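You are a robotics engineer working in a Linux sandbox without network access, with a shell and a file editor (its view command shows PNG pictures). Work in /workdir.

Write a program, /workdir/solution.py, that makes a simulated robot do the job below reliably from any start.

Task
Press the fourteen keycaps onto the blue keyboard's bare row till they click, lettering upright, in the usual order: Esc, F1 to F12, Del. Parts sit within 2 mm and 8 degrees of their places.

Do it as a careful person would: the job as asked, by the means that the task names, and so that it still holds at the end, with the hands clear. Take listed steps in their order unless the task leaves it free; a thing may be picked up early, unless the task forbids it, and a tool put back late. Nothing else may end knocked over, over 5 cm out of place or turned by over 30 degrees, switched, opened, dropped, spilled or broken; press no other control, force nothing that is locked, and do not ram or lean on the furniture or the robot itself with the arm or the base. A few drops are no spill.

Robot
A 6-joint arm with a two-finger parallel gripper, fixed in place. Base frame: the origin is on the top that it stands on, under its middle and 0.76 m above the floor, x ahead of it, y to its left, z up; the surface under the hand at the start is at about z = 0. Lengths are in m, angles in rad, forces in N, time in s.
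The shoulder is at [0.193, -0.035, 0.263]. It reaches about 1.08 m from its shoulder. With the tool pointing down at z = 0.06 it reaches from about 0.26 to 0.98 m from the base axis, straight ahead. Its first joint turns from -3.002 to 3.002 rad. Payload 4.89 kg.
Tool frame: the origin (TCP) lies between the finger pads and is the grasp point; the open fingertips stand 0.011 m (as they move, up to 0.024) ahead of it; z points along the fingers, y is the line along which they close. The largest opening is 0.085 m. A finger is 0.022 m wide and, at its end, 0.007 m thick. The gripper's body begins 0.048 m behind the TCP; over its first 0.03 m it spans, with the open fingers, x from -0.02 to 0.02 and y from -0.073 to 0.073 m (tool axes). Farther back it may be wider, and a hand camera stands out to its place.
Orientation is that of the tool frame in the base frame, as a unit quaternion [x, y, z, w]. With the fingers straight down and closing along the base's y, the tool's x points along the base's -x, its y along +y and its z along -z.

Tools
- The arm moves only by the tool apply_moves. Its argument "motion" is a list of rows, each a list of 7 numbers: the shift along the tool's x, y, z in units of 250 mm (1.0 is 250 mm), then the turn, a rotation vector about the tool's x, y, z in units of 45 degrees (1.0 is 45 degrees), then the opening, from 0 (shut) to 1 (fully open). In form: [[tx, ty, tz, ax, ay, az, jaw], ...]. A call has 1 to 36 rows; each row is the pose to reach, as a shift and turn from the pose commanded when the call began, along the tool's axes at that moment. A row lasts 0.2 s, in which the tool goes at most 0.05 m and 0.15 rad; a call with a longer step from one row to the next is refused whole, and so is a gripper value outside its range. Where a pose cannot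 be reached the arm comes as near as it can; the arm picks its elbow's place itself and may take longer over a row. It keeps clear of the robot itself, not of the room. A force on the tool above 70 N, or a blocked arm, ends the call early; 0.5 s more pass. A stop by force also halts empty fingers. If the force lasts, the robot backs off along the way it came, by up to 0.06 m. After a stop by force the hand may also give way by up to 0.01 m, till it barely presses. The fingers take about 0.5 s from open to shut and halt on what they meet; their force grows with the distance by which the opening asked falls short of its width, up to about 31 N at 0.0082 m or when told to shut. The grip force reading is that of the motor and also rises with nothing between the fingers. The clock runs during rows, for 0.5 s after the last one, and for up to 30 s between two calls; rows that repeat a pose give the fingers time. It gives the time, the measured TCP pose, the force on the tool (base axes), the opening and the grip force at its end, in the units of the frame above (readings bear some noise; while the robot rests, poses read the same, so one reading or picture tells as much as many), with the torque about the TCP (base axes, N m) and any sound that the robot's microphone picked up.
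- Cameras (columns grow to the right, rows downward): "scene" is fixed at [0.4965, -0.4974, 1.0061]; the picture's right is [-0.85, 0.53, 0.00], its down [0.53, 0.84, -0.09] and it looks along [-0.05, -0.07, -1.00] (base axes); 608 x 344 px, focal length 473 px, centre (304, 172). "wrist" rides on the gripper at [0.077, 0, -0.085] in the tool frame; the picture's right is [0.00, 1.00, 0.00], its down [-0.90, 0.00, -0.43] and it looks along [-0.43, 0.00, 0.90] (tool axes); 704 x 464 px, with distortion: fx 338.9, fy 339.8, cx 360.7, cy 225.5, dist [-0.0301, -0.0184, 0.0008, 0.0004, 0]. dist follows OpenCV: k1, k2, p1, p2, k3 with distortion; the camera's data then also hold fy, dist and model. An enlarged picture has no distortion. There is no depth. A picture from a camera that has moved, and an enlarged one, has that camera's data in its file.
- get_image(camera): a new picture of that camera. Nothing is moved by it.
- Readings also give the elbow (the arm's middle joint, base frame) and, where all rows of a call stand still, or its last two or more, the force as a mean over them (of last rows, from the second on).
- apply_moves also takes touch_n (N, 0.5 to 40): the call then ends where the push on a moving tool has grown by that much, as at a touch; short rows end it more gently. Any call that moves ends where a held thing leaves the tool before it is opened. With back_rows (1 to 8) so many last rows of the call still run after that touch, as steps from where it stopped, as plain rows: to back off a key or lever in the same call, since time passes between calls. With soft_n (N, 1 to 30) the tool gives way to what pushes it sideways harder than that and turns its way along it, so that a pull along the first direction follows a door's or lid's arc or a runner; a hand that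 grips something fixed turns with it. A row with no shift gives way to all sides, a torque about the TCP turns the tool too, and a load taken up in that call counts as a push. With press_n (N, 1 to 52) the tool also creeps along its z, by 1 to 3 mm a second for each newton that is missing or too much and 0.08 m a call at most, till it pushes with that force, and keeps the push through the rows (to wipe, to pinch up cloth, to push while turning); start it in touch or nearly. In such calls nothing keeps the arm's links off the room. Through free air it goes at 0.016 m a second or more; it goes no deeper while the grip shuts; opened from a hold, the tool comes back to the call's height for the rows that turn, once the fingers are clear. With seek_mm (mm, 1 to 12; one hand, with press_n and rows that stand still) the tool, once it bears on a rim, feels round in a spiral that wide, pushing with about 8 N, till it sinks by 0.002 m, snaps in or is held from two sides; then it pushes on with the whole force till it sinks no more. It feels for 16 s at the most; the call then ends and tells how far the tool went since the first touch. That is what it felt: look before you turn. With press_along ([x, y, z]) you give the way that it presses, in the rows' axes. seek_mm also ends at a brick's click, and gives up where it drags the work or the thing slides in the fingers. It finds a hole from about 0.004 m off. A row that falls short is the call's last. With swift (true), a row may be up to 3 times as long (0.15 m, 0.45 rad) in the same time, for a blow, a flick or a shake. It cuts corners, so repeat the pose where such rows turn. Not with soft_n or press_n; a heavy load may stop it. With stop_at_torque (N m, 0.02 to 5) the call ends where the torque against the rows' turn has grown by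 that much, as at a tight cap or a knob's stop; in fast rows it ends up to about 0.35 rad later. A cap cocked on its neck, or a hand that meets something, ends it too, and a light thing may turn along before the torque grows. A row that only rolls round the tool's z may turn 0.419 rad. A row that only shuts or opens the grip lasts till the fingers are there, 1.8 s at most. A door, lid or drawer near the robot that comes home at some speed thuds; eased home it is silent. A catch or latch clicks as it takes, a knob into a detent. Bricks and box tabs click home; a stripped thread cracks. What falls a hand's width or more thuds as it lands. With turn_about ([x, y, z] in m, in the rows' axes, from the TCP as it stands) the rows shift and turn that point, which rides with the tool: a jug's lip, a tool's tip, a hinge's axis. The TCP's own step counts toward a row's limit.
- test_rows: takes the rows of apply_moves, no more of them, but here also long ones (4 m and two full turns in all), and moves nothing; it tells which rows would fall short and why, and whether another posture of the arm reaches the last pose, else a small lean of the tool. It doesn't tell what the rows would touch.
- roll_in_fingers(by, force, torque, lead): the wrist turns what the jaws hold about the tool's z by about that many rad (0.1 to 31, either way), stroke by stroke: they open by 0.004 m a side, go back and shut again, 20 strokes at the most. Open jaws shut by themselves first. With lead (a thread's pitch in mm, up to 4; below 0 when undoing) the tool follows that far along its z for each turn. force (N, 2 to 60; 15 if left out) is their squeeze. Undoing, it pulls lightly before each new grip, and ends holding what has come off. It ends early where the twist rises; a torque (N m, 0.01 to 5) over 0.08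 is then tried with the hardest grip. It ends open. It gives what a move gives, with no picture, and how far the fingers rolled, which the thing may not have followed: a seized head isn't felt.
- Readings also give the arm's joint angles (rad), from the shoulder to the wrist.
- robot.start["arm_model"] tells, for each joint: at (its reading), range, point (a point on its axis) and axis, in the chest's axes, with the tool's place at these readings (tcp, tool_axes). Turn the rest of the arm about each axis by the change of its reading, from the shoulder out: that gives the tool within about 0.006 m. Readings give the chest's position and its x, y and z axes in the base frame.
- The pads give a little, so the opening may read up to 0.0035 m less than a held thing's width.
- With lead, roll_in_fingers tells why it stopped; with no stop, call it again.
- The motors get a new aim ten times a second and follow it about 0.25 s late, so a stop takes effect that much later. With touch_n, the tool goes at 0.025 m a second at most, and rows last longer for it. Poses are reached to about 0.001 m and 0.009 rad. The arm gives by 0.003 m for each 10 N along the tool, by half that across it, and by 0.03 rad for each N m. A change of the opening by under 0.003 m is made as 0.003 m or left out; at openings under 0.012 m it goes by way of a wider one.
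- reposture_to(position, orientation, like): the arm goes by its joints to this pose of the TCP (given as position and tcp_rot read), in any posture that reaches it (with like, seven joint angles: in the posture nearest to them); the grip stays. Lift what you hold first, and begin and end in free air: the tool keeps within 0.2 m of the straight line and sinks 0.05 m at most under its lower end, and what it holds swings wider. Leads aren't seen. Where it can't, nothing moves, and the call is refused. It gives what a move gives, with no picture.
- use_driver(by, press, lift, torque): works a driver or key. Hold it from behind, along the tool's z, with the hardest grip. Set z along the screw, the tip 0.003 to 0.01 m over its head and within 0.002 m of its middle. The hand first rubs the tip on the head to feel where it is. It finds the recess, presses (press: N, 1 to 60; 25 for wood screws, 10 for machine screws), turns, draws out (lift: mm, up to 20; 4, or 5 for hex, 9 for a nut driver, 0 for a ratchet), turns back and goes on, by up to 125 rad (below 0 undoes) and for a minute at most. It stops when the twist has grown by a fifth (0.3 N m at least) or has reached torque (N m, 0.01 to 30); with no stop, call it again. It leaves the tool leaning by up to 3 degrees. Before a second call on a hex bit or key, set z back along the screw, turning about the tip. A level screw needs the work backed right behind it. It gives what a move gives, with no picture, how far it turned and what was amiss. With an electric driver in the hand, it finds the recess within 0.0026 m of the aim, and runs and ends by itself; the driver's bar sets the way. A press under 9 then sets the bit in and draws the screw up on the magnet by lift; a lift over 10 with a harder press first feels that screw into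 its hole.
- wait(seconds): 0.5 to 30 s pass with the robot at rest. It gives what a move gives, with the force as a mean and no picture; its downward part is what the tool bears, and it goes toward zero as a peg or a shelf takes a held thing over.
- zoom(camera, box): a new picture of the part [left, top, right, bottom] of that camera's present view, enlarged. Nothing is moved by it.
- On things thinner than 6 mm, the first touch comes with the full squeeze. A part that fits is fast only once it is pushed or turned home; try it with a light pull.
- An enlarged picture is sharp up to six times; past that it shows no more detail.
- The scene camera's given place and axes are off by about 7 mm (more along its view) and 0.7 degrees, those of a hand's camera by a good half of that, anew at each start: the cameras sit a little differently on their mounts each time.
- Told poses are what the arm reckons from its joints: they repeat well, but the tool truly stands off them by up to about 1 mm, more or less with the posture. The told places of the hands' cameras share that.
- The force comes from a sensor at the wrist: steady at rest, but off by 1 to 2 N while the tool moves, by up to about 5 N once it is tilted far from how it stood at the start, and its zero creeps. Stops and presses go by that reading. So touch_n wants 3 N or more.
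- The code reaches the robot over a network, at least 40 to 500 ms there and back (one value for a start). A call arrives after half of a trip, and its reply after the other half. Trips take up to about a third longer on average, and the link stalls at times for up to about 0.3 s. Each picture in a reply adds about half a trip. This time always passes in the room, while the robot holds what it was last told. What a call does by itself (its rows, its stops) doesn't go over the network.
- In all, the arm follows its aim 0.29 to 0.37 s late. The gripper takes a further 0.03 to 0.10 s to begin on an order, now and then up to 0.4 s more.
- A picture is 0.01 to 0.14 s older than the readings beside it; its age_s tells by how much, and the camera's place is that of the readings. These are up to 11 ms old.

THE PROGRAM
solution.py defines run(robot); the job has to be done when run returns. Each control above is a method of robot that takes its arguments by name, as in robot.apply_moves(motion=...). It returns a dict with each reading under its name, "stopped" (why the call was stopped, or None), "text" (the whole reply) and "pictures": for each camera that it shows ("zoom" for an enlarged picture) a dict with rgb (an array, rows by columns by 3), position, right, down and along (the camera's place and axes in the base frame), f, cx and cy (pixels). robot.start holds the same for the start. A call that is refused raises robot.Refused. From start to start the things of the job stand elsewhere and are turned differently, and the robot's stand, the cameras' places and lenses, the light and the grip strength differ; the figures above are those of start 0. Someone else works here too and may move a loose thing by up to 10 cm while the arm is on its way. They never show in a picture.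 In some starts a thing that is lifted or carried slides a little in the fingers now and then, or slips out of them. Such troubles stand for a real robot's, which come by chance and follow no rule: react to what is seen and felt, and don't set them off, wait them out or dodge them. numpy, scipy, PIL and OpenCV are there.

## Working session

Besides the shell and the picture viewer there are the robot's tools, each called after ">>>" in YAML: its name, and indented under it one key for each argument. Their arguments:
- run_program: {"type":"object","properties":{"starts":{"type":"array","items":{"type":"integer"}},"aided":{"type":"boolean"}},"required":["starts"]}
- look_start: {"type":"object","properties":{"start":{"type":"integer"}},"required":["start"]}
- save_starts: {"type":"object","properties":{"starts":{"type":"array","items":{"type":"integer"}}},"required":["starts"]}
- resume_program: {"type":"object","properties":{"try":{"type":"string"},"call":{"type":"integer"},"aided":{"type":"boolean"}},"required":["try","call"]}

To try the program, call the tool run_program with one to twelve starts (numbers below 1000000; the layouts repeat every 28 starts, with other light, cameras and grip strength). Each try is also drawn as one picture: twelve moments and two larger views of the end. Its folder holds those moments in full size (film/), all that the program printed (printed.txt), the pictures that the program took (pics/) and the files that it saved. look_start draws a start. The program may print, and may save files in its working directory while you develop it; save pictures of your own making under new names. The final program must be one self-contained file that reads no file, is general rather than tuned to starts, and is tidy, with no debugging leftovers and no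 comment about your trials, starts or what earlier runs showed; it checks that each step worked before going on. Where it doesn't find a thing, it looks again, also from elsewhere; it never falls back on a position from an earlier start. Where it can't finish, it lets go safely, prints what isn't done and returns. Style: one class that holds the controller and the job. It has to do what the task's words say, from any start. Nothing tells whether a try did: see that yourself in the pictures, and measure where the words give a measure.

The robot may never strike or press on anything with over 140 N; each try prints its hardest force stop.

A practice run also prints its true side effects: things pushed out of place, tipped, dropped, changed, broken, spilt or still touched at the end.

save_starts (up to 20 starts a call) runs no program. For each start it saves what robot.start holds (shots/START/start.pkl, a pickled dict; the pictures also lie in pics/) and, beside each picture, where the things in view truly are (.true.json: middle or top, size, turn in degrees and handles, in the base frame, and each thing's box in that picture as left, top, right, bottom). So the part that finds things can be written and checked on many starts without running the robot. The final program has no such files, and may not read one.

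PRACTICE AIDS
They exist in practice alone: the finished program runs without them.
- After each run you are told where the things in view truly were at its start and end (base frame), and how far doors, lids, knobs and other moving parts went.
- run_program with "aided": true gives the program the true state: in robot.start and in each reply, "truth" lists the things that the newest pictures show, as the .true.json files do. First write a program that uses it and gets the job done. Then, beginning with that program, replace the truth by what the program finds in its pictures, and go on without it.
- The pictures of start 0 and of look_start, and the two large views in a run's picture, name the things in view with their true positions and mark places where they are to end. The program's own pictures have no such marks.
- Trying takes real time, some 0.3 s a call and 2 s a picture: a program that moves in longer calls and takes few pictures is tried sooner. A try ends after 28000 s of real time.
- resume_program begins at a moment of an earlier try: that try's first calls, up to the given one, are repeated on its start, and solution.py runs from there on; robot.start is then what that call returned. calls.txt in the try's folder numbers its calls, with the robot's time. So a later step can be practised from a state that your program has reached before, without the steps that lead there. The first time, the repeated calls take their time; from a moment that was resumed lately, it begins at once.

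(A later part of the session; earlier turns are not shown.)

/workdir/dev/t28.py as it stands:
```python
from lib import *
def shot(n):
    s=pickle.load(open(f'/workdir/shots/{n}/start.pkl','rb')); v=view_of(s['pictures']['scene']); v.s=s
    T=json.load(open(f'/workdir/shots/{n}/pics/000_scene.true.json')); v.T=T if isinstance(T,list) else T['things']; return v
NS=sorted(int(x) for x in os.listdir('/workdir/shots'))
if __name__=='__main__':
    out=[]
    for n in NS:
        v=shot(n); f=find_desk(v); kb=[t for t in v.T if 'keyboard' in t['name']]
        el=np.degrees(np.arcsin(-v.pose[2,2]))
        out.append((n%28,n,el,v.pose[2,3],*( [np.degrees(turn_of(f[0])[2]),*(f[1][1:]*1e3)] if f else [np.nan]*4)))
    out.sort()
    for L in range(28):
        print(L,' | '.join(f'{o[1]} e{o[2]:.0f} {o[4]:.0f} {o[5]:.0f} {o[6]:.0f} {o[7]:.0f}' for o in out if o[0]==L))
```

>>> run_program:
  starts: [318,319,320,321,322,323,324,325,326]

```text
start 318: the program ran to its end; ended at 731 s after 436 calls; force stops 0; side effects: none; picture: runs/046_start318/film.png
truly, at the start (base frame, m): blue keyboard middle [0.673, 0.288, -0.003], turned 78.0 degrees; keycap middle [0.429, 0.24, -0.014], turned -29.0 degrees; keycap middle [0.55, 0.706, -0.014], turned -102.0 degrees; keycap middle [0.549, 0.497, -0.01], turned 79.0 degrees; keycap middle [0.457, 0.452, -0.01], turned 145.0 degrees; keycap middle [0.444, 0.413, -0.01], turned 92.0 degrees; keycap middle [0.249, 0.373, -0.014], turned 67.0 degrees; keycap middle [0.376, 0.364, -0.01], turned -138.0 degrees; keycap middle [0.413, 0.608, -0.014], turned 67.0 degrees; keycap middle [0.523, 0.627, -0.014], turned 143.0 degrees; keycap middle [0.715, 0.622, -0.014], turned 78.0 degrees; keycap middle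 [0.647, 0.604, -0.01], turned 169.0 degrees; keycap middle [0.264, 0.426, -0.014], turned 132.0 degrees; keycap middle [0.485, 0.601, -0.014], turned 129.0 degrees; keycap middle [0.445, 0.558, -0.014], turned -3.0 degrees; drying tray middle [0.389, 0.4, -0.016], turned -135.0 degrees
truly, at the end (base frame, m): blue keyboard middle [0.673, 0.288, -0.003], turned 78.0 degrees; keycap middle [0.591, 0.159, 0.01], turned 78.0 degrees; keycap middle [0.596, 0.187, 0.01], turned 78.0 degrees; keycap middle [0.6, 0.206, 0.01], turned 73.0 degrees; keycap middle [0.604, 0.225, 0.01], turned 79.0 degrees; keycap middle [0.608, 0.243, 0.01], turned 79.0 degrees; keycap middle [0.614, 0.271, 0.01], turned 78.0 degrees; keycap middle [0.618, 0.29, 0.01], turned 78.0 degrees; keycap middle [0.622, 0.309, 0.01], turned 78.0 degrees; keycap middle [0.626, 0.327, 0.01], turned 78.0 degrees; keycap middle [0.632, 0.355, 0.01], turned 78.0 degrees; keycap middle [0.636, 0.374, 0.01], turned 78.0 degrees; keycap middle [0.639, 0.392, 0.01], turned 83.0 degrees; keycap middle [0.643, 0.411, 0.01], turned 78.0 degrees; keycap middle [0.649, 0.439, 0.01], turned 78.0 degrees; drying tray middle [0.58, 0.544, -0.016], turned -136.0 degrees
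F9: the fingers did not shut on it
F9: it does not lie where it was thought to
All fourteen caps clicked into place.

start 319: the program ran to its end; ended at 863 s after 478 calls; force stops 0; side effects: none; picture: runs/046_start319/film.png
truly, at the start (base frame, m): blue keyboard middle [0.777, -0.223, -0.003], turned 169.0 degrees; keycap middle [0.683, 0.107, -0.014], turned -76.0 degrees; keycap middle [0.965, -0.015, -0.01], turned -95.0 degrees; keycap middle [0.84, 0.105, -0.014], turned 125.0 degrees; keycap middle [0.735, -0.026, -0.01], turned -77.0 degrees; keycap middle [0.762, 0.117, -0.014], turned -9.0 degrees; keycap middle [0.673, 0.024, -0.01], turned 168.0 degrees; keycap middle [1.099, -0.012, -0.014], turned 5.0 degrees; keycap middle [1.078, -0.193, -0.014], turned -34.0 degrees; keycap middle [0.93, -0.03, -0.01], turned -113.0 degrees; keycap middle [0.909, 0.111, -0.014], turned 68.0 degrees; keycap middle [0.825, -0.032, -0.014], turned -88.0 degrees; keycap middle [0.618, 0.113, -0.014], turned -18.0 degrees; keycap middle [1.103, 0.047, -0.014], turned 124.0 degrees; keycap middle [0.674, -0.011, -0.01], turned 58.0 degrees
truly, at the end (base frame, m): blue keyboard middle [0.777, -0.223, -0.003], turned 169.0 degrees; keycap middle [0.908, -0.304, 0.01], turned 169.0 degrees; keycap middle [0.879, -0.298, 0.01], turned 169.0 degrees; keycap middle [0.861, -0.295, 0.01], turned 172.0 degrees; keycap middle [0.842, -0.291, 0.01], turned 168.0 degrees; keycap middle [0.823, -0.288, 0.01], turned 169.0 degrees; keycap middle [0.795, -0.282, 0.01], turned 169.0 degrees; keycap middle [0.777, -0.279, 0.01], turned 169.0 degrees; keycap middle [0.758, -0.275, 0.01], turned 166.0 degrees; keycap middle [0.739, -0.271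, 0.01], turned 169.0 degrees; keycap middle [0.711, -0.266, 0.01], turned 169.0 degrees; keycap middle [0.692, -0.262, 0.01], turned 172.0 degrees; keycap middle [0.674, -0.259, 0.01], turned 169.0 degrees; keycap middle [0.655, -0.255, 0.01], turned 169.0 degrees; keycap middle [0.627, -0.25, 0.01], turned 170.0 degrees; drying tray middle [0.708, 0.008, -0.016], turned 180.0 degrees
All fourteen caps clicked into place.

start 320: the program ran to its end; ended at 808 s after 482 calls; force stops 0; side effects: none; picture: runs/046_start320/film.png
truly, at the start (base frame, m): blue keyboard middle [0.873, -0.254, -0.003], turned 161.0 degrees; keycap middle [0.796, -0.004, -0.01], turned -74.0 degrees; keycap middle [1.051, -0.014, -0.01], turned -83.0 degrees; keycap middle [0.644, 0.073, -0.014], turned -149.0 degrees; keycap middle [1.09, 0.007, -0.01], turned 144.0 degrees; keycap middle [0.682, -0.041, -0.01], turned -52.0 degrees; keycap middle [0.731, 0.114, -0.014], turned -29.0 degrees; keycap middle [0.994, -0.041, -0.01], turned -32.0 degrees; keycap middle [1.034, 0.098, -0.014], turned 135.0 degrees; keycap middle [0.753, -0.015, -0.01], turned -27.0 degrees; keycap middle [0.882, 0.107, -0.014], turned -89.0 degrees; keycap middle [0.937, 0.111, -0.014], turned -90.0 degrees; keycap middle [0.727, -0.061, -0.01], turned 178.0 degrees; keycap middle [0.952, -0.038, -0.01], turned 67.0 degrees; keycap middle [0.725, 0.073, -0.014], turned -22.0 degrees; cracked phone middle [0.475, -0.188, 0.004], turned -96.0 degrees
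truly, at the end (base frame, m): blue keyboard middle [0.874, -0.254, -0.003], turned 161.0 degrees; keycap middle [0.992, -0.351, 0.01], turned 161.0 degrees; keycap middle [0.965, -0.342, 0.01], turned 161.0 degrees; keycap middle [0.946, -0.336, 0.01], turned 161.0 degrees; keycap middle [0.928, -0.33, 0.01], turned 161.0 degrees; keycap middle [0.91, -0.323, 0.01], turned 161.0 degrees; keycap middle [0.883, -0.314, 0.01], turned 161.0 degrees; keycap middle [0.865, -0.308, 0.01], turned 164.0 degrees; keycap middle [0.847, -0.302, 0.01], turned 161.0 degrees; keycap middle [0.829, -0.296, 0.01], turned 161.0 degrees; keycap middle [0.802, -0.287, 0.01], turned 161.0 degrees; keycap middle [0.784, -0.281, 0.01], turned 161.0 degrees; keycap middle [0.766, -0.274, 0.01], turned 161.0 degrees; keycap middle [0.748, -0.268, 0.01], turned 158.0 degrees; keycap middle [0.721, -0.259, 0.01], turned 160.0 degrees; drying tray middle [0.753, -0.033, -0.016], turned 177.0 degrees
Esc: it does not lie where it was thought to
All fourteen caps clicked into place.

start 321: the program ran to its end; ended at 722 s after 453 calls; force stops 0; side effects: none; picture: runs/046_start321/film.png
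truly, at the start (base frame, m): blue keyboard middle [0.329, -0.072, 0.017], turned 91.0 degrees; keycap middle [0.605, 0.177, 0.006], turned 167.0 degrees; keycap middle [0.508, 0.051, 0.01], turned 127.0 degrees; keycap middle [0.534, -0.182, 0.01], turned 177.0 degrees; keycap middle [0.609, -0.014, 0.006], turned -41.0 degrees; keycap middle [0.612, 0.094, 0.006], turned 85.0 degrees; keycap middle [0.502, -0.033, 0.006], turned 166.0 degrees; keycap middle [0.616, -0.115, 0.006], turned -146.0 degrees; keycap middle [0.319, -0.303, 0.006], turned -113.0 degrees; keycap middle [0.548, -0.078, 0.01], turned -73.0 degrees; keycap middle [0.612, -0.073, 0.006], turned 81.0 degrees; keycap middle [0.614, -0.188, 0.006], turned 71.0 degrees; keycap middle [0.352, 0.138, 0.006], turned -75.0 degrees; keycap middle [0.361, -0.276, 0.006], turned -19.0 degrees; keycap middle [0.474, 0.21, 0.006], turned 173.0 degrees; drying tray middle [0.508, 0.092, 0.004], turned 90.0 degrees
truly, at the end (base frame, m): blue keyboard middle [0.329, -0.073, 0.017], turned 91.0 degrees; keycap middle [0.278, -0.217, 0.03], turned 91.0 degrees; keycap middle [0.278, -0.188, 0.03], turned 92.0 degrees; keycap middle [0.277, -0.169, 0.03], turned 91.0 degrees; keycap middle [0.277, -0.15, 0.03], turned 92.0 degrees; keycap middle [0.276, -0.131, 0.03], turned 91.0 degrees; keycap middle [0.276, -0.102, 0.03], turned 91.0 degrees; keycap middle [0.275, -0.083, 0.03], turned 91.0 degrees; keycap middle [0.275, -0.064, 0.03], turned 91.0 degrees; keycap middle [0.274, -0.045, 0.03], turned 91.0 degrees; keycap middle [0.274, -0.017, 0.03], turned 91.0 degrees; keycap middle [0.273, 0.002, 0.03], turned 92.0 degrees; keycap middle [0.273, 0.021, 0.03], turned 92.0 degrees; keycap middle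 [0.272, 0.04, 0.03], turned 92.0 degrees; keycap middle [0.271, 0.069, 0.03], turned 92.0 degrees; drying tray middle [0.508, -0.152, 0.004], turned 90.0 degrees
All fourteen caps clicked into place.

start 322: the program ran to its end; ended at 873 s after 508 calls; force stops 0; side effects: none; picture: runs/046_start322/film.png
truly, at the start (base frame, m): blue keyboard middle [0.724, 0.368, -0.003], turned -133.0 degrees; keycap middle [0.472, 0.516, -0.01], turned 123.0 degrees; keycap middle [0.6, 0.413, -0.014], turned -52.0 degrees; keycap middle [0.489, 0.472, -0.01], turned -150.0 degrees; keycap middle [0.679, 0.486, -0.014], turned 110.0 degrees; keycap middle [0.681, 0.611, -0.01], turned 74.0 degrees; keycap middle [0.373, 0.434, -0.01], turned -154.0 degrees; keycap middle [0.498, 0.624, -0.014], turned -160.0 degrees; keycap middle [0.558, 0.69, -0.014], turned -43.0 degrees; keycap middle [0.32, 0.498, -0.014], turned -157.0 degrees; keycap middle [0.642, 0.792, -0.014], turned -15.0 degrees; keycap middle [0.387, 0.54, -0.014], turned 93.0 degrees; keycap middle [0.641, 0.646, -0.01], turned -177.0 degrees; keycap middle [0.753, 0.715, -0.01], turned 29.0 degrees; keycap middle [0.522, 0.656, -0.014], turned 7.0 degrees; drying tray middle [0.46, 0.471, -0.016], turned -135.0 degrees
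truly, at the end (base frame, m): blue keyboard middle [0.724, 0.368, -0.003], turned -133.0 degrees; keycap middle [0.861, 0.436, 0.01], turned -133.0 degrees; keycap middle [0.842, 0.415, 0.01], turned -133.0 degrees; keycap middle [0.829, 0.401, 0.01], turned -132.0 degrees; keycap middle [0.816, 0.388, 0.01], turned -133.0 degrees; keycap middle [0.803, 0.374, 0.01], turned -133.0 degrees; keycap middle [0.784, 0.353, 0.01], turned -134.0 degrees; keycap middle [0.771, 0.339, 0.01], turned -133.0 degrees; keycap middle [0.758, 0.325, 0.01], turned -133.0 degrees; keycap middle [0.745, 0.311, 0.01], turned -132.0 degrees; keycap middle [0.725, 0.29, 0.01], turned -133.0 degrees; keycap middle [0.712, 0.276, 0.01], turned -133.0 degrees; keycap middle [0.699, 0.262, 0.01], turned -134.0 degrees; keycap middle [0.686, 0.248, 0.01], turned -133.0 degrees; keycap middle [0.667, 0.227, 0.01], turned -132.0 degrees; drying tray middle [0.684, 0.653, -0.016], turned -143.0 degrees
F9: it slipped out of the fingers
All fourteen caps clicked into place.

start 323: the program ran to its end; ended at 916 s after 449 calls; force stops 0; side effects: none; picture: runs/046_start323/film.png
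truly, at the start (base frame, m): blue keyboard middle [0.712, 0.377, -0.003], turned -107.0 degrees; keycap middle [0.377, 0.524, -0.014], turned 86.0 degrees; keycap middle [0.615, 0.56, -0.014], turned 61.0 degrees; keycap middle [0.544, 0.56, -0.01], turned 87.0 degrees; keycap middle [0.789, 0.657, -0.014], turned -93.0 degrees; keycap middle [0.498, 0.478, -0.01], turned 127.0 degrees; keycap middle [0.346, 0.495, -0.014], turned 46.0 degrees; keycap middle [0.57, 0.731, -0.014], turned -89.0 degrees; keycap middle [0.854, 0.542, -0.014], turned 173.0 degrees; keycap middle [0.53, 0.604, -0.01], turned 134.0 degrees; keycap middle [0.595, 0.765, -0.014], turned -19.0 degrees; keycap middle [0.655, 0.687, -0.01], turned -57.0 degrees; keycap middle [0.531, 0.713, -0.014], turned 65.0 degrees; keycap middle [0.84, 0.604, -0.014], turned -66.0 degrees; keycap middle [0.498, 0.67, -0.014], turned -45.0 degrees; warming plate dial middle [0.485, 0.112, 0.03], turned to -90.0 degrees (shut -90.0, open 90.0)
truly, at the end (base frame, m): blue keyboard middle [0.712, 0.377, -0.003], turned -107.0 degrees; keycap middle [0.805, 0.498, 0.01], turned -107.0 degrees; keycap middle [0.797, 0.471, 0.01], turned -107.0 degrees; keycap middle [0.792, 0.453, 0.01], turned -107.0 degrees; keycap middle [0.786, 0.434, 0.01], turned -107.0 degrees; keycap middle [0.781, 0.416, 0.01], turned -109.0 degrees; keycap middle [0.772, 0.389, 0.01], turned -107.0 degrees; keycap middle [0.767, 0.371, 0.01], turned -106.0 degrees; keycap middle [0.761, 0.352, 0.01], turned -107.0 degrees; keycap middle [0.756, 0.334, 0.01], turned -107.0 degrees; keycap middle [0.747, 0.307, 0.01], turned -109.0 degrees; keycap middle [0.742, 0.288, 0.01], turned -108.0 degrees; keycap middle [0.736, 0.27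, 0.01], turned -110.0 degrees; keycap middle [0.731, 0.252, 0.01], turned -112.0 degrees; keycap middle [0.722, 0.225, 0.01], turned -107.0 degrees; drying tray middle [0.495, 0.506, -0.016], turned -135.0 degrees
truly, parts that move: warming plate dial turns from -90 (shut) to 90 (open) degrees: -90 at the start, -90 to -90 on the way, -90 at the end
All fourteen caps clicked into place.

start 324: the program ran to its end; ended at 802 s after 424 calls; force stops 0; side effects: none; picture: runs/046_start324/film.png
truly, at the start (base frame, m): blue keyboard middle [0.643, 0.251, -0.003], turned 39.0 degrees; keycap middle [0.428, 0.429, -0.014], turned 70.0 degrees; keycap middle [0.6, 0.503, -0.01], turned -7.0 degrees; keycap middle [0.648, 0.443, -0.014], turned 178.0 degrees; keycap middle [0.635, 0.688, -0.014], turned -66.0 degrees; keycap middle [0.436, 0.249, -0.01], turned -131.0 degrees; keycap middle [0.533, 0.328, -0.01], turned -88.0 degrees; keycap middle [0.488, 0.301, -0.01], turned 133.0 degrees; keycap middle [0.678, 0.476, -0.014], turned -132.0 degrees; keycap middle [0.344, 0.396, -0.014], turned -146.0 degrees; keycap middle [0.804, 0.467, -0.014], turned -123.0 degrees; keycap middle [0.791, 0.566, -0.014], turned 132.0 degrees; keycap middle [0.51, 0.378, -0.01], turned 142.0 degrees; keycap middle [0.487, 0.407, -0.01], turned 35.0 degrees; keycap middle [0.395, 0.311, -0.01], turned 160.0 degrees; cracked phone middle [0.398, 0.062, 0.004], turned -51.0 degrees
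truly, at the end (base frame, m): blue keyboard middle [0.643, 0.251, -0.003], turned 39.0 degrees; keycap middle [0.497, 0.204, 0.01], turned 39.0 degrees; keycap middle [0.52, 0.222, 0.01], turned 38.0 degrees; keycap middle [0.534, 0.234, 0.01], turned 40.0 degrees; keycap middle [0.549, 0.246, 0.01], turned 38.0 degrees; keycap middle [0.564, 0.257, 0.01], turned 41.0 degrees; keycap middle [0.587, 0.275, 0.01], turned 36.0 degrees; keycap middle [0.601, 0.287, 0.01], turned 38.0 degrees; keycap middle [0.616, 0.299, 0.01], turned 38.0 degrees; keycap middle [0.631, 0.311, 0.01], turned 39.0 degrees; keycap middle [0.654, 0.329, 0.01], turned 39.0 degrees; keycap middle [0.669, 0.341, 0.01], turned 38.0 degrees; keycap middle [0.683, 0.352, 0.01], turned 40.0 degrees; keycap middle [0.698, 0.364, 0.01], turned 38.0 degrees; keycap middle [0.721, 0.382, 0.01], turned 38.0 degrees; drying tray middle [0.468, 0.327, -0.016], turned -136.0 degrees
All fourteen caps clicked into place.

start 325: the program ran to its end; ended at 810 s after 492 calls; force stops 0; side effects: none; picture: runs/046_start325/film.png
truly, at the start (base frame, m): blue keyboard middle [0.479, -0.76, -0.003], turned -56.0 degrees; keycap middle [0.556, -0.37, -0.014], turned -2.0 degrees; keycap middle [0.651, -0.532, -0.014], turned -120.0 degrees; keycap middle [0.512, -0.354, -0.014], turned -71.0 degrees; keycap middle [0.476, -0.497, -0.01], turned 94.0 degrees; keycap middle [0.506, -0.532, -0.01], turned -178.0 degrees; keycap middle [0.58, -0.424, -0.014], turned 125.0 degrees; keycap middle [0.632, -0.475, -0.014], turned 99.0 degrees; keycap middle [0.816, -0.661, -0.014], turned -105.0 degrees; keycap middle [0.385, -0.448, -0.014], turned 50.0 degrees; keycap middle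 [0.659, -0.604, -0.01], turned -101.0 degrees; keycap middle [0.703, -0.547, -0.014], turned 79.0 degrees; keycap middle [0.681, -0.498, -0.014], turned -67.0 degrees; keycap middle [0.795, -0.628, -0.014], turned 138.0 degrees; keycap middle [0.576, -0.502, -0.01], turned -122.0 degrees; warming plate middle [0.064, -0.587, 0.025], turned 135.0 degrees
truly, at the end (base frame, m): blue keyboard middle [0.479, -0.761, -0.003], turned -56.0 degrees; keycap middle [0.443, -0.612, 0.01], turned -56.0 degrees; keycap middle [0.459, -0.636, 0.01], turned -56.0 degrees; keycap middle [0.47, -0.651, 0.01], turned -55.0 degrees; keycap middle [0.481, -0.667, 0.01], turned -56.0 degrees; keycap middle [0.492, -0.683, 0.01], turned -53.0 degrees; keycap middle [0.508, -0.706, 0.01], turned -56.0 degrees; keycap middle [0.518, -0.722, 0.01], turned -56.0 degrees; keycap middle [0.529, -0.738, 0.01], turned -55.0 degrees; keycap middle [0.54, -0.754, 0.01], turned -56.0 degrees; keycap middle [0.556, -0.777, 0.01], turned -54.0 degrees; keycap middle [0.567, -0.793, 0.01], turned -56.0 degrees; keycap middle [0.578, -0.809, 0.01], turned -56.0 degrees; keycap middle [0.588, -0.824, 0.01], turned -55.0 degrees; keycap middle [0.605, -0.848, 0.01], turned -54.0 degrees; drying tray middle [0.682, -0.681, -0.016], turned 132.0 degrees
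All fourteen caps clicked into place.

start 326: the program ran to its end; ended at 739 s after 467 calls; force stops 0; side effects: none; picture: runs/046_start326/film.png
truly, at the start (base frame, m): blue keyboard middle [0.335, -0.021, 0.017], turned 93.0 degrees; keycap middle [0.385, 0.19, 0.006], turned 115.0 degrees; keycap middle [0.524, -0.101, 0.01], turned 162.0 degrees; keycap middle [0.615, -0.248, 0.006], turned 43.0 degrees; keycap middle [0.576, -0.028, 0.006], turned 175.0 degrees; keycap middle [0.611, -0.063, 0.006], turned 53.0 degrees; keycap middle [0.554, 0.024, 0.01], turned 131.0 degrees; keycap middle [0.516, 0.022, 0.01], turned 85.0 degrees; keycap middle [0.525, 0.096, 0.01], turned -132.0 degrees; keycap middle [0.607, 0.182, 0.006], turned 178.0 degrees; keycap middle [0.316, -0.247, 0.006], turned 94.0 degrees; keycap middle [0.501, -0.314, 0.006], turned 167.0 degrees; keycap middle [0.603, 0.061, 0.006], turned 3.0 degrees; keycap middle [0.612, 0.125, 0.006], turned 30.0 degrees; keycap middle [0.606, -0.14, 0.006], turned -63.0 degrees; drying tray middle [0.508, -0.152, 0.004], turned 90.0 degrees
truly, at the end (base frame, m): blue keyboard middle [0.335, -0.021, 0.017], turned 93.0 degrees; keycap middle [0.289, -0.167, 0.03], turned 93.0 degrees; keycap middle [0.287, -0.138, 0.03], turned 94.0 degrees; keycap middle [0.286, -0.119, 0.03], turned 93.0 degrees; keycap middle [0.285, -0.1, 0.03], turned 93.0 degrees; keycap middle [0.284, -0.081, 0.03], turned 93.0 degrees; keycap middle [0.282, -0.052, 0.03], turned 89.0 degrees; keycap middle [0.281, -0.033, 0.03], turned 92.0 degrees; keycap middle [0.28, -0.014, 0.03], turned 93.0 degrees; keycap middle [0.279, 0.005, 0.03], turned 93.0 degrees; keycap middle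 [0.277, 0.033, 0.03], turned 94.0 degrees; keycap middle [0.276, 0.052, 0.03], turned 94.0 degrees; keycap middle [0.275, 0.071, 0.03], turned 94.0 degrees; keycap middle [0.274, 0.09, 0.03], turned 94.0 degrees; keycap middle [0.272, 0.119, 0.03], turned 93.0 degrees; drying tray middle [0.508, 0.092, 0.004], turned 90.0 degrees
All fourteen caps clicked into place.
```

>>> run_program:
  starts: [327,328,329,330,331,332,333,334,335]

```text
start 327: the program ran to its end; ended at 830 s after 481 calls; force stops 0; side effects: none; picture: runs/047_start327/film.png
truly, at the start (base frame, m): blue keyboard middle [0.663, 0.435, -0.003], turned -135.0 degrees; keycap middle [0.374, 0.526, -0.014], turned -90.0 degrees; keycap middle [0.678, 0.79, -0.014], turned 180.0 degrees; keycap middle [0.308, 0.466, -0.014], turned 160.0 degrees; keycap middle [0.524, 0.539, -0.01], turned 36.0 degrees; keycap middle [0.828, 0.673, -0.014], turned 117.0 degrees; keycap middle [0.511, 0.287, -0.014], turned 103.0 degrees; keycap middle [0.568, 0.744, -0.014], turned 138.0 degrees; keycap middle [0.617, 0.784, -0.014], turned 175.0 degrees; keycap middle [0.416, 0.578, -0.014], turned 94.0 degrees; keycap middle [0.624, 0.658, -0.01], turned -31.0 degrees; keycap middle [0.493, 0.662, -0.014], turned -100.0 degrees; keycap middle [0.434, 0.403, -0.01], turned 64.0 degrees; keycap middle [0.553, 0.704, -0.014], turned 89.0 degrees; keycap middle [0.479, 0.515, -0.01], turned -144.0 degrees
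truly, at the end (base frame, m): blue keyboard middle [0.663, 0.435, -0.003], turned -135.0 degrees; keycap middle [0.803, 0.497, 0.01], turned -135.0 degrees; keycap middle [0.782, 0.477, 0.01], turned -135.0 degrees; keycap middle [0.769, 0.464, 0.01], turned -135.0 degrees; keycap middle [0.755, 0.45, 0.01], turned -135.0 degrees; keycap middle [0.742, 0.437, 0.01], turned -138.0 degrees; keycap middle [0.722, 0.416, 0.01], turned -135.0 degrees; keycap middle [0.708, 0.403, 0.01], turned -135.0 degrees; keycap middle [0.695, 0.39, 0.01], turned -135.0 degrees; keycap middle [0.681, 0.376, 0.01], turned -132.0 degrees; keycap middle [0.661, 0.356, 0.01], turned -135.0 degrees; keycap middle [0.648, 0.342, 0.01], turned -135.0 degrees; keycap middle [0.634, 0.329, 0.01], turned -135.0 degrees; keycap middle [0.621, 0.315, 0.01], turned -137.0 degrees; keycap middle [0.601, 0.295, 0.01], turned -135.0 degrees; drying tray middle [0.46, 0.471, -0.016], turned -135.0 degrees
All fourteen caps clicked into place.

start 328: the program ran to its end; ended at 860 s after 436 calls; force stops 0; side effects: none; picture: runs/047_start328/film.png
truly, at the start (base frame, m): blue keyboard middle [0.666, 0.278, -0.003], turned 44.0 degrees; keycap middle [0.433, 0.216, -0.014], turned 55.0 degrees; keycap middle [0.724, 0.628, -0.014], turned -49.0 degrees; keycap middle [0.588, 0.391, -0.014], turned -95.0 degrees; keycap middle [0.405, 0.481, -0.014], turned 167.0 degrees; keycap middle [0.476, 0.383, -0.01], turned 155.0 degrees; keycap middle [0.637, 0.437, -0.014], turned -22.0 degrees; keycap middle [0.442, 0.438, -0.01], turned -126.0 degrees; keycap middle [0.359, 0.436, -0.014], turned -64.0 degrees; keycap middle [0.552, 0.327, -0.014], turned 24.0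 degrees; keycap middle [0.589, 0.666, -0.014], turned 107.0 degrees; keycap middle [0.496, 0.555, -0.014], turned 152.0 degrees; keycap middle [0.293, 0.375, -0.014], turned 150.0 degrees; keycap middle [0.499, 0.271, -0.014], turned -133.0 degrees; keycap middle [0.441, 0.543, -0.014], turned -143.0 degrees; warming plate middle [0.516, -0.078, 0.025], turned -135.0 degrees
truly, at the end (base frame, m): blue keyboard middle [0.666, 0.278, -0.003], turned 44.0 degrees; keycap middle [0.525, 0.218, 0.01], turned 44.0 degrees; keycap middle [0.546, 0.238, 0.01], turned 43.0 degrees; keycap middle [0.559, 0.251, 0.01], turned 44.0 degrees; keycap middle [0.573, 0.264, 0.01], turned 44.0 degrees; keycap middle [0.587, 0.277, 0.01], turned 44.0 degrees; keycap middle [0.607, 0.297, 0.01], turned 44.0 degrees; keycap middle [0.621, 0.31, 0.01], turned 43.0 degrees; keycap middle [0.635, 0.323, 0.01], turned 43.0 degrees; keycap middle [0.649, 0.337, 0.01], turned 44.0 degrees; keycap middle [0.669, 0.356, 0.01], turned 44.0 degrees; keycap middle [0.683, 0.37, 0.01], turned 45.0 degrees; keycap middle [0.697, 0.383, 0.01], turned 43.0 degrees; keycap middle [0.71, 0.396, 0.01], turned 44.0 degrees; keycap middle [0.731, 0.416, 0.01], turned 44.0 degrees; drying tray middle [0.424, 0.365, -0.016], turned -135.0 degrees
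All fourteen caps clicked into place.

start 329: the program ran to its end; ended at 963 s after 477 calls; force stops 0; side effects: none; picture: runs/047_start329/film.png
truly, at the start (base frame, m): blue keyboard middle [0.691, 0.313, -0.003], turned -114.0 degrees; keycap middle [0.491, 0.637, -0.014], turned -112.0 degrees; keycap middle [0.672, 0.523, -0.014], turned 163.0 degrees; keycap middle [0.313, 0.445, -0.014], turned 72.0 degrees; keycap middle [0.59, 0.593, -0.01], turned -79.0 degrees; keycap middle [0.809, 0.501, -0.014], turned -94.0 degrees; keycap middle [0.327, 0.494, -0.014], turned -24.0 degrees; keycap middle [0.606, 0.763, -0.014], turned -52.0 degrees; keycap middle [0.563, 0.529, -0.01], turned -54.0 degrees; keycap middle [0.699, 0.727, -0.014], turned 145.0 degrees; keycap middle [0.472, 0.459, -0.01], turned -36.0 degrees; keycap middle [0.619, 0.701, -0.01], turned -139.0 degrees; keycap middle [0.547, 0.705, -0.014], turned -31.0 degrees; keycap middle [0.399, 0.387, -0.01], turned 178.0 degrees; keycap middle [0.382, 0.533, -0.014], turned -67.0 degrees; drying tray middle [0.444, 0.419, -0.016], turned -126.0 degrees
truly, at the end (base frame, m): blue keyboard middle [0.692, 0.313, -0.003], turned -114.0 degrees; keycap middle [0.8, 0.421, 0.01], turned -114.0 degrees; keycap middle [0.788, 0.395, 0.01], turned -114.0 degrees; keycap middle [0.78, 0.378, 0.01], turned -114.0 degrees; keycap middle [0.773, 0.36, 0.01], turned -114.0 degrees; keycap middle [0.765, 0.343, 0.01], turned -114.0 degrees; keycap middle [0.753, 0.317, 0.01], turned -117.0 degrees; keycap middle [0.745, 0.299, 0.01], turned -114.0 degrees; keycap middle [0.738, 0.282, 0.01], turned -114.0 degrees; keycap middle [0.73, 0.265, 0.01], turned -115.0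 degrees; keycap middle [0.718, 0.239, 0.01], turned -114.0 degrees; keycap middle [0.71, 0.221, 0.01], turned -114.0 degrees; keycap middle [0.703, 0.204, 0.01], turned -114.0 degrees; keycap middle [0.695, 0.186, 0.01], turned -115.0 degrees; keycap middle [0.683, 0.16, 0.01], turned -115.0 degrees; drying tray middle [0.444, 0.419, -0.016], turned -126.0 degrees
F2: it slipped out of the fingers
All fourteen caps clicked into place.

start 330: the program ran to its end; ended at 8 s after 5 calls; force stops 0; side effects: none; picture: runs/047_start330/film.png
truly, at the start (base frame, m): blue keyboard middle [0.767, 0.34, -0.003], turned -142.0 degrees; keycap middle [0.511, 0.436, -0.01], turned 168.0 degrees; keycap middle [0.576, 0.526, -0.01], turned -48.0 degrees; keycap middle [0.617, 0.374, -0.014], turned 83.0 degrees; keycap middle [0.558, 0.649, -0.014], turned 54.0 degrees; keycap middle [0.531, 0.268, -0.014], turned -155.0 degrees; keycap middle [0.697, 0.598, -0.01], turned -88.0 degrees; keycap middle [0.618, 0.715, -0.014], turned 135.0 degrees; keycap middle [0.719, 0.678, -0.01], turned -126.0 degrees; keycap middle [0.485, 0.599, -0.014], turned -31.0 degrees; keycap middle [0.384, 0.494, -0.014], turned 42.0 degrees; keycap middle [0.753, 0.513, -0.014], turned -36.0 degrees; keycap middle [0.35, 0.471, -0.014], turned -28.0 degrees; keycap middle [0.732, 0.716, -0.01], turned 131.0 degrees; keycap middle [0.56, 0.317, -0.014], turned -106.0 degrees; drying tray middle [0.524, 0.463, -0.016], turned -134.0 degrees
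truly, at the end (base frame, m): blue keyboard middle [0.767, 0.34, -0.003], turned -142.0 degrees; keycap middle [0.511, 0.436, -0.01], turned 168.0 degrees; keycap middle [0.576, 0.526, -0.01], turned -48.0 degrees; keycap middle [0.617, 0.374, -0.014], turned 83.0 degrees; keycap middle [0.558, 0.649, -0.014], turned 54.0 degrees; keycap middle [0.531, 0.268, -0.014], turned -155.0 degrees; keycap middle [0.697, 0.598, -0.01], turned -88.0 degrees; keycap middle [0.618, 0.715, -0.014], turned 135.0 degrees; keycap middle [0.719, 0.678, -0.01], turned -126.0 degrees; keycap middle [0.485, 0.599, -0.014], turned -31.0 degrees; keycap middle [0.384, 0.494, -0.014], turned 42.0 degrees; keycap middle [0.753, 0.513, -0.014], turned -36.0 degrees; keycap middle [0.35, 0.471, -0.014], turned -28.0 degrees; keycap middle [0.732, 0.716, -0.01], turned 131.0 degrees; keycap middle [0.56, 0.317, -0.014], turned -106.0 degrees; drying tray middle [0.524, 0.463, -0.016], turned -134.0 degrees
Keyboard: its sides were not found
Keyboard: its sides were not found
Keyboard: its sides were not found
Not fitted: Esc, F1, F2, F3, F4, F5, F6, F7, F8, F9, F10, F11, F12, Del

start 331: the program ran to its end; ended at 837 s after 480 calls; force stops 0; side effects: none; picture: runs/047_start331/film.png
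truly, at the start (base frame, m): blue keyboard middle [0.3, -0.66, -0.003], turned 126.0 degrees; keycap middle [0.381, -0.564, -0.014], turned -134.0 degrees; keycap middle [0.635, -0.762, -0.014], turned 23.0 degrees; keycap middle [0.575, -0.544, -0.01], turned -116.0 degrees; keycap middle [0.667, -0.502, -0.014], turned 30.0 degrees; keycap middle [0.527, -0.717, -0.014], turned 98.0 degrees; keycap middle [0.301, -0.445, -0.014], turned 11.0 degrees; keycap middle [0.739, -0.671, -0.014], turned 68.0 degrees; keycap middle [0.578, -0.418, -0.014], turned 52.0 degrees; keycap middle [0.656, -0.658, -0.01], turned 91.0 degrees; keycap middle [0.497, -0.348, -0.014], turned -104.0 degrees; keycap middle [0.621, -0.443, -0.014], turned -126.0 degrees; keycap middle [0.464, -0.644, -0.014], turned 153.0 degrees; keycap middle [0.716, -0.709, -0.014], turned 102.0 degrees; keycap middle [0.735, -0.582, -0.014], turned -15.0 degrees; warming plate dial middle [0.042, -0.414, 0.03], turned to -90.0 degrees (shut -90.0, open 90.0)
truly, at the end (base frame, m): blue keyboard middle [0.3, -0.66, -0.003], turned 126.0 degrees; keycap middle [0.341, -0.807, 0.01], turned 129.0 degrees; keycap middle [0.324, -0.784, 0.01], turned 126.0 degrees; keycap middle [0.313, -0.769, 0.01], turned 128.0 degrees; keycap middle [0.302, -0.753, 0.01], turned 127.0 degrees; keycap middle [0.29, -0.738, 0.01], turned 126.0 degrees; keycap middle [0.273, -0.715, 0.01], turned 126.0 degrees; keycap middle [0.262, -0.7, 0.01], turned 126.0 degrees; keycap middle [0.251, -0.684, 0.01], turned 126.0 degrees; keycap middle [0.239, -0.669, 0.01], turned 127.0 degrees; keycap middle [0.222, -0.646, 0.01], turned 126.0 degrees; keycap middle [0.211, -0.631, 0.01], turned 126.0 degrees; keycap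 middle [0.2, -0.615, 0.01], turned 126.0 degrees; keycap middle [0.188, -0.6, 0.01], turned 127.0 degrees; keycap middle [0.171, -0.577, 0.01], turned 124.0 degrees; drying tray middle [0.436, -0.424, -0.016], turned 135.0 degrees
truly, parts that move: warming plate dial turns from -90 (shut) to 90 (open) degrees: -90 at the start, -90 to -90 on the way, -90 at the end
All fourteen caps clicked into place.

start 332: the program ran to its end; ended at 693 s after 421 calls; force stops 0; side effects: none; picture: runs/047_start332/film.png
truly, at the start (base frame, m): blue keyboard middle [0.78, -0.205, -0.003], turned 180.0 degrees; keycap middle [0.644, 0.063, -0.014], turned -101.0 degrees; keycap middle [0.777, 0.045, -0.014], turned 90.0 degrees; keycap middle [0.898, -0.008, -0.01], turned 120.0 degrees; keycap middle [0.79, 0.083, -0.014], turned -84.0 degrees; keycap middle [0.546, 0.062, -0.014], turned 20.0 degrees; keycap middle [0.744, 0.001, -0.01], turned 110.0 degrees; keycap middle [0.736, -0.332, -0.014], turned 104.0 degrees; keycap middle [0.965, 0.061, -0.014], turned 26.0 degrees; keycap middle [0.857, 0.043, -0.014], turned 49.0 degrees; keycap middle [0.962, -0.07, -0.01], turned 172.0 degrees; keycap middle [0.851, 0.087, -0.014], turned 165.0 degrees; keycap middle [0.629, -0.056, -0.01], turned -66.0 degrees; keycap middle [0.825, -0.061, -0.01], turned -115.0 degrees; keycap middle [0.705, 0.065, -0.014], turned 78.0 degrees; drying tray middle [0.658, -0.042, -0.016], turned 180.0 degrees
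truly, at the end (base frame, m): blue keyboard middle [0.78, -0.205, -0.003], turned -180.0 degrees; keycap middle [0.923, -0.259, 0.01], turned 178.0 degrees; keycap middle [0.894, -0.259, 0.01], turned -180.0 degrees; keycap middle [0.875, -0.259, 0.01], turned -180.0 degrees; keycap middle [0.856, -0.259, 0.01], turned -176.0 degrees; keycap middle [0.837, -0.259, 0.01], turned 180.0 degrees; keycap middle [0.809, -0.259, 0.01], turned -180.0 degrees; keycap middle [0.79, -0.259, 0.01], turned -179.0 degrees; keycap middle [0.771, -0.259, 0.01], turned 180.0 degrees; keycap middle [0.751, -0.259, 0.01], turned 180.0 degrees; keycap middle [0.723, -0.259, 0.01], turned 180.0 degrees; keycap middle [0.704, -0.259, 0.01], turned 180.0 degrees; keycap middle [0.685, -0.259, 0.01], turned -180.0 degrees; keycap middle [0.666, -0.259, 0.01], turned 180.0 degrees; keycap middle [0.637, -0.259, 0.01], turned 180.0 degrees; drying tray middle [0.658, -0.042, -0.016], turned -180.0 degrees
All fourteen caps clicked into place.

start 333: the program ran to its end; ended at 909 s after 460 calls; force stops 0; side effects: none; picture: runs/047_start333/film.png
truly, at the start (base frame, m): blue keyboard middle [0.898, -0.259, -0.003], turned 166.0 degrees; keycap middle [0.611, -0.056, -0.01], turned 5.0 degrees; keycap middle [0.746, 0.082, -0.014], turned -96.0 degrees; keycap middle [0.783, 0.067, -0.014], turned -159.0 degrees; keycap middle [0.74, 0.045, -0.014], turned 62.0 degrees; keycap middle [0.727, -0.04, -0.01], turned -98.0 degrees; keycap middle [0.699, 0.073, -0.014], turned 163.0 degrees; keycap middle [0.668, -0.017, -0.01], turned 53.0 degrees; keycap middle [0.832, 0.058, -0.014], turned 148.0 degrees; keycap middle [0.631, 0.065, -0.014], turned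 -53.0 degrees; keycap middle [0.634, -0.186, -0.014], turned -155.0 degrees; keycap middle [0.876, 0.06, -0.014], turned -25.0 degrees; keycap middle [0.553, -0.242, -0.014], turned 82.0 degrees; keycap middle [0.978, -0.001, -0.01], turned -46.0 degrees; keycap middle [0.923, 0.062, -0.014], turned 36.0 degrees; bath lid middle [0.19, -0.457, 0.134], turned to -0.0 degrees (shut 0.0, open 105.0)
truly, at the end (base frame, m): blue keyboard middle [0.898, -0.259, -0.003], turned 167.0 degrees; keycap middle [1.025, -0.345, 0.01], turned 166.0 degrees; keycap middle [0.997, -0.338, 0.01], turned 166.0 degrees; keycap middle [0.978, -0.334, 0.01], turned 166.0 degrees; keycap middle [0.96, -0.329, 0.01], turned 167.0 degrees; keycap middle [0.941, -0.325, 0.01], turned 166.0 degrees; keycap middle [0.913, -0.318, 0.01], turned 166.0 degrees; keycap middle [0.895, -0.314, 0.01], turned 166.0 degrees; keycap middle [0.876, -0.309, 0.01], turned 166.0 degrees; keycap middle [0.858, -0.305, 0.01], turned 165.0 degrees; keycap middle [0.83, -0.298, 0.01], turned 169.0 degrees; keycap middle [0.812, -0.294, 0.01], turned 167.0 degrees; keycap middle [0.793, -0.289, 0.01], turned 167.0 degrees; keycap middle [0.774, -0.285, 0.01], turned 167.0 degrees; keycap middle [0.747, -0.278, 0.01], turned 167.0 degrees; drying tray middle [0.902, -0.042, -0.016], turned 180.0 degrees
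truly, parts that move: bath lid turns from 0 (shut) to 105 (open) degrees: -0 at the start, -0 to -0 on the way, -0 at the end
All fourteen caps clicked into place.

start 334: the program ran to its end; ended at 743 s after 448 calls; force stops 0; side effects: none; picture: runs/047_start334/film.png
truly, at the start (base frame, m): blue keyboard middle [0.761, 0.411, -0.003], turned -138.0 degrees; keycap middle [0.462, 0.496, -0.01], turned -111.0 degrees; keycap middle [0.605, 0.585, -0.01], turned -160.0 degrees; keycap middle [0.534, 0.507, -0.01], turned -40.0 degrees; keycap middle [0.592, 0.631, -0.01], turned 45.0 degrees; keycap middle [0.576, 0.744, -0.014], turned 48.0 degrees; keycap middle [0.369, 0.517, -0.014], turned -72.0 degrees; keycap middle [0.833, 0.639, -0.014], turned -143.0 degrees; keycap middle [0.561, 0.427, -0.014], turned 106.0 degrees; keycap middle [0.429, 0.572, -0.014], turned 39.0 degrees; keycap middle [0.535, 0.303, -0.014], turned -69.0 degrees; keycap middle [0.688, 0.548, -0.014], turned 40.0 degrees; keycap middle [0.623, 0.482, -0.014], turned 14.0 degrees; keycap middle [0.765, 0.586, -0.014], turned -84.0 degrees; keycap middle [0.545, 0.606, -0.01], turned 163.0 degrees
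truly, at the end (base frame, m): blue keyboard middle [0.761, 0.411, -0.003], turned -138.0 degrees; keycap middle [0.904, 0.465, 0.01], turned -138.0 degrees; keycap middle [0.883, 0.446, 0.01], turned -138.0 degrees; keycap middle [0.869, 0.434, 0.01], turned -139.0 degrees; keycap middle [0.854, 0.421, 0.01], turned -139.0 degrees; keycap middle [0.84, 0.408, 0.01], turned -138.0 degrees; keycap middle [0.819, 0.389, 0.01], turned -138.0 degrees; keycap middle [0.805, 0.377, 0.01], turned -139.0 degrees; keycap middle [0.79, 0.364, 0.01], turned -139.0 degrees; keycap middle [0.776, 0.351, 0.01], turned -138.0 degrees; keycap middle [0.755, 0.332, 0.01], turned -138.0 degrees; keycap middle [0.741, 0.32, 0.01], turned -137.0 degrees; keycap middle [0.726, 0.307, 0.01], turned -139.0 degrees; keycap middle [0.712, 0.294, 0.01], turned -138.0 degrees; keycap middle [0.691, 0.275, 0.01], turned -138.0 degrees; drying tray middle [0.632, 0.643, -0.016], turned -135.0 degrees
F1: the fingers did not shut on it
All fourteen caps clicked into place.

start 335: the program ran to its end; ended at 664 s after 424 calls; force stops 0; side effects: none; picture: runs/047_start335/film.png
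truly, at the start (base frame, m): blue keyboard middle [0.581, 0.327, -0.003], turned -129.0 degrees; keycap middle [0.459, 0.63, -0.014], turned 96.0 degrees; keycap middle [0.636, 0.721, -0.014], turned -124.0 degrees; keycap middle [0.372, 0.533, -0.014], turned -73.0 degrees; keycap middle [0.503, 0.665, -0.014], turned 100.0 degrees; keycap middle [0.326, 0.357, -0.01], turned 54.0 degrees; keycap middle [0.269, 0.408, -0.014], turned -89.0 degrees; keycap middle [0.327, 0.493, -0.014], turned 65.0 degrees; keycap middle [0.61, 0.576, -0.01], turned -137.0 degrees; keycap middle [0.298, 0.443, -0.014], turned 32.0 degrees; keycap middle [0.775, 0.569, -0.014], turned 50.0 degrees; keycap middle [0.733, 0.46, -0.014], turned 164.0 degrees; keycap middle [0.392, 0.362, -0.01], turned -135.0 degrees; keycap middle [0.424, 0.469, -0.01], turned 133.0 degrees; keycap middle [0.433, 0.599, -0.014], turned 86.0 degrees; cracked phone middle [0.363, 0.097, 0.004], turned -51.0 degrees
truly, at the end (base frame, m): blue keyboard middle [0.581, 0.327, -0.003], turned -129.0 degrees; keycap middle [0.712, 0.405, 0.01], turned -128.0 degrees; keycap middle [0.695, 0.382, 0.01], turned -128.0 degrees; keycap middle [0.683, 0.367, 0.01], turned -129.0 degrees; keycap middle [0.671, 0.352, 0.01], turned -128.0 degrees; keycap middle [0.659, 0.338, 0.01], turned -129.0 degrees; keycap middle [0.641, 0.315, 0.01], turned -131.0 degrees; keycap middle [0.629, 0.3, 0.01], turned -134.0 degrees; keycap middle [0.617, 0.285, 0.01], turned -129.0 degrees; keycap middle [0.605, 0.271, 0.01], turned -129.0 degrees; keycap middle [0.588, 0.248, 0.01], turned -128.0 degrees; keycap middle [0.576, 0.233, 0.01], turned -128.0 degrees; keycap middle [0.564, 0.218, 0.01], turned -129.0 degrees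; keycap middle [0.552, 0.204, 0.01], turned -129.0 degrees; keycap middle [0.534, 0.181, 0.01], turned -128.0 degrees; drying tray middle [0.389, 0.4, -0.016], turned -135.0 degrees
All fourteen caps clicked into place.
```

```bash
cd /workdir; cat runs/047_start330/calls.txt; ls runs/047_start330/pics; cat runs/047_start330/pics/*scene.json | head -40; ls dev | head -80; ls shots | wc -l
```

```text
1 0.2 s get_image
2 3.3 s apply_moves
3 4.9 s apply_moves
4 6.6 s apply_moves
5 8.0 s apply_moves
000_scene.json
000_scene.png
000_wrist.json
000_wrist.png
001_scene.json
001_scene.png
{"position": [0.642, 0.499, 0.9708], "right": [-0.676, 0.7369, 0.0], "down": [0.7341, 0.6735, -0.0869], "along": [-0.064, -0.0587, -0.9962], "f": 432.0, "cx": 304.0, "cy": 172.0, "age_s": 0.045}{"position": [0.642, 0.499, 0.9708], "right": [-0.676, 0.7369, 0.0], "down": [0.7341, 0.6735, -0.0869], "along": [-0.064, -0.0587, -0.9962], "f": 432.0, "cx": 304.0, "cy": 172.0, "age_s": 0.032}ba1.py
ba2.py
ba3.py
base.py
build.py
desk0.py
drop.py
e1.py
e2.py
ed.py
fin.py
final_v1.py
geo.py
hook.py
kin0.py
last.sh
lib.py
look.py
mont.py
o.png
o2.png
old_desk.pkl
only_survey.py
p.sh
p_room.py
p_self.py
probe.py
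rep.py
shift.py
short.py
show.py
sol.py
t1.py
t10.py
t11.py
t12.py
t13.py
t14.npy
t14.py
t15.npy
t15.py
t16.py
t17.py
t18.py
t19.py
t2.py
t20.py
t21.py
t22.py
t23.py
t24.py
t25.py
t26.py
t27.py
t28.py
t29.py
t3.py
t30.py
t31.py
t32.py
t33.py
t34.py
t35.py
t36.py
t4.py
t5.py
t6.py
t7.py
t8.py
t9.py
tile.py
tmpl.py
tmpl2.py
tmpl3.py
tmpl4.py
120
```

>>> save_starts:
  starts: [330]

```text
shots/330: start.pkl, pics/000_scene.true.json, pics/000_wrist.true.json
```

View /workdir/runs/047_start330/pics/001_scene.png

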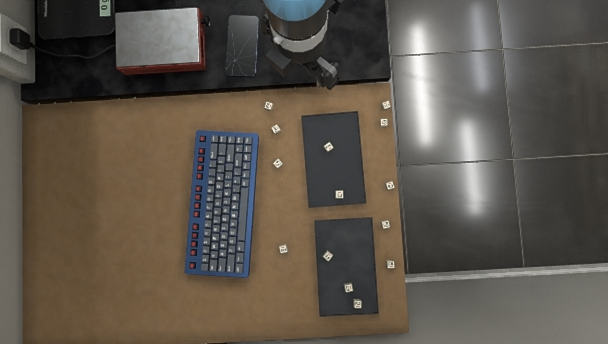

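```bash
cd /workdir; cat dev/lib.py | head -60; for f in dev/t30.py dev/t31.py dev/t32.py; do echo "--- $f"; cat $f | head -50; done; ls shots | tr '\n' ' '
```

```text
import sys,pickle,json,time,glob,os; sys.path.insert(0,'/workdir/dev')
from sol import *
from tile import tile
np.set_printoptions(precision=2,suppress=True,linewidth=190)
def ld(f,mount=None):
    d=pickle.load(open(f,'rb')); d['pic']['rgb']=cv2.imdecode(d['pic']['rgb'],-1); v=view_of(d['pic'],d['mount'] if mount is None else mount); v.d=d; v.name=f; return v
def bgr(v): return v.image[...,::-1].astype(np.uint8).copy()
def run_dir(n): return glob.glob(f'/workdir/runs/{int(n):03d}_*')[0]
def pic(n,c,**k): return ld(glob.glob(run_dir(n)+f'/v{int(c):04d}_*')[0],**k)
def mm(T): return f'{place_of(T)*1e3} {np.degrees(turn_of(T))}'
def label(im,t): cv2.putText(im,str(t),(4,18),0,.6,(0,255,255),2); return im
def scatter(sets,title,W=480,H=400):
    im=np.full((H,W,3),255,np.uint8); A=np.vstack([s for s,_,_ in sets]); lo,hi=A.min(0),A.max(0)
    f=lambda p:np.c_[40+(p[:,0]-lo[0])/(hi[0]-lo[0])*(W-50),H-25-(p[:,1]-lo[1])/(hi[1]-lo[1])*(H-50)].astype(int)
    for s,c,r in sets:
        for p in f(s): cv2.circle(im,tuple(map(int,p)),r,c,-1)
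    for t in np.linspace(0,1,5):
        v=lo+t*(hi-lo); p=f(v[None])[0]
        cv2.putText(im,f'{v[0]:.2f}',(int(p[0])-25,H-6),0,.42,0,1); cv2.putText(im,f'{v[1]:.2f}',(0,int(p[1])),0,.42,0,1)
    cv2.putText(im,title,(60,15),0,.55,0,1); return im
--- dev/t30.py
from t28 import *
v=shot(122); print([ (t['name']) for t in v.T]); 
ims=[]
for n in map(int,sys.argv[1:]):
    v=shot(n); w=view_of(v.s['pictures']['wrist']); print(n,place_of(v.pose),v.s['position'],v.image.shape,w.image.shape,w.lens[0,0])
    ims.append(label(cv2.resize(bgr(w),(470,310)),str(n)))
cv2.imwrite('o.png',np.vstack([np.hstack(ims[i:i+4]) for i in range(0,len(ims),4)]))
--- dev/t31.py
from t28 import *
R=pickle.load(open('old_desk.pkl','rb'))
for n in NS:
    f=find_desk(shot(n),0); o=R[n]
    g=lambda f: f and np.r_[np.degrees(turn_of(f[0])[2]),f[1][1:]*1e3]
    if f is None or o is None or abs((g(f)-g(o))*(10,1,1,1)).max()>12: print(n,g(o),g(f))
--- dev/t32.py
from t28 import *
import sol
ims=[]
for n in map(int,sys.argv[1:]):
    view=shot(n); level=0
    red, green, blue = channels(view)
    warmth, _ = warmth_of(view)
    brown = (red > 1.06 * green) & (red < 1.6 * green) & (red > 45)
    wood = largest_part(brown & (warmth > np.median(warmth) + 0.25))
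    grey = np.median(warmth[~wood])
    wood = largest_part(brown & (warmth > grey + 0.65 * (np.median(warmth[wood]) - grey)))
    outline = np.argwhere(wood & ~ndimage.binary_erosion(wood))[:, ::-1]
    inner = ((outline > 2) & (outline < np.array(wood.shape[::-1]) - 3)).all(1)
    rim, outward = on_level(view, outline, level), ring(720)
    depth = outward @ rim.T
    extent = np.quantile(depth, 0.98, axis=1)
    on_side = np.exp(-((depth - extent[:, None]) / 0.006) ** 2) * inner
    length, width = on_side.sum(1), extent + np.roll(extent, 360)
    wall = np.argmax(np.sqrt(length * np.roll(length, 360)) / width ** 2)
    print(n,wall/2,length[wall],length[wall-360],width[wall])
    im=bgr(view); im[wood]=(0,120,255); p=outline[(on_side[wall]+on_side[wall-360])>.4]; im[p[:,1],p[:,0]]=(0,255,0); ims.append(im)
cv2.imwrite('o.png',np.hstack(ims))
0 1 10 11 12 122 13 14 15 16 17 18 19 2 20 200 201 202 203 204 205 206 207 208 209 21 210 211 212 213 214 215 216 217 218 219 22 220 221 222 223 224 225 226 227 228 229 23 230 231 232 233 234 235 236 237 238 239 24 240 241 242 243 244 245 246 247 248 249 25 250 251 252 253 254 255 256 257 258 259 26 260 261 262 263 264 265 266 267 268 269 27 270 271 272 273 274 275 276 277 278 28 29 3 30 31 32 33 330 34 35 36 37 38 39 4 5 6 7 8 9 
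```

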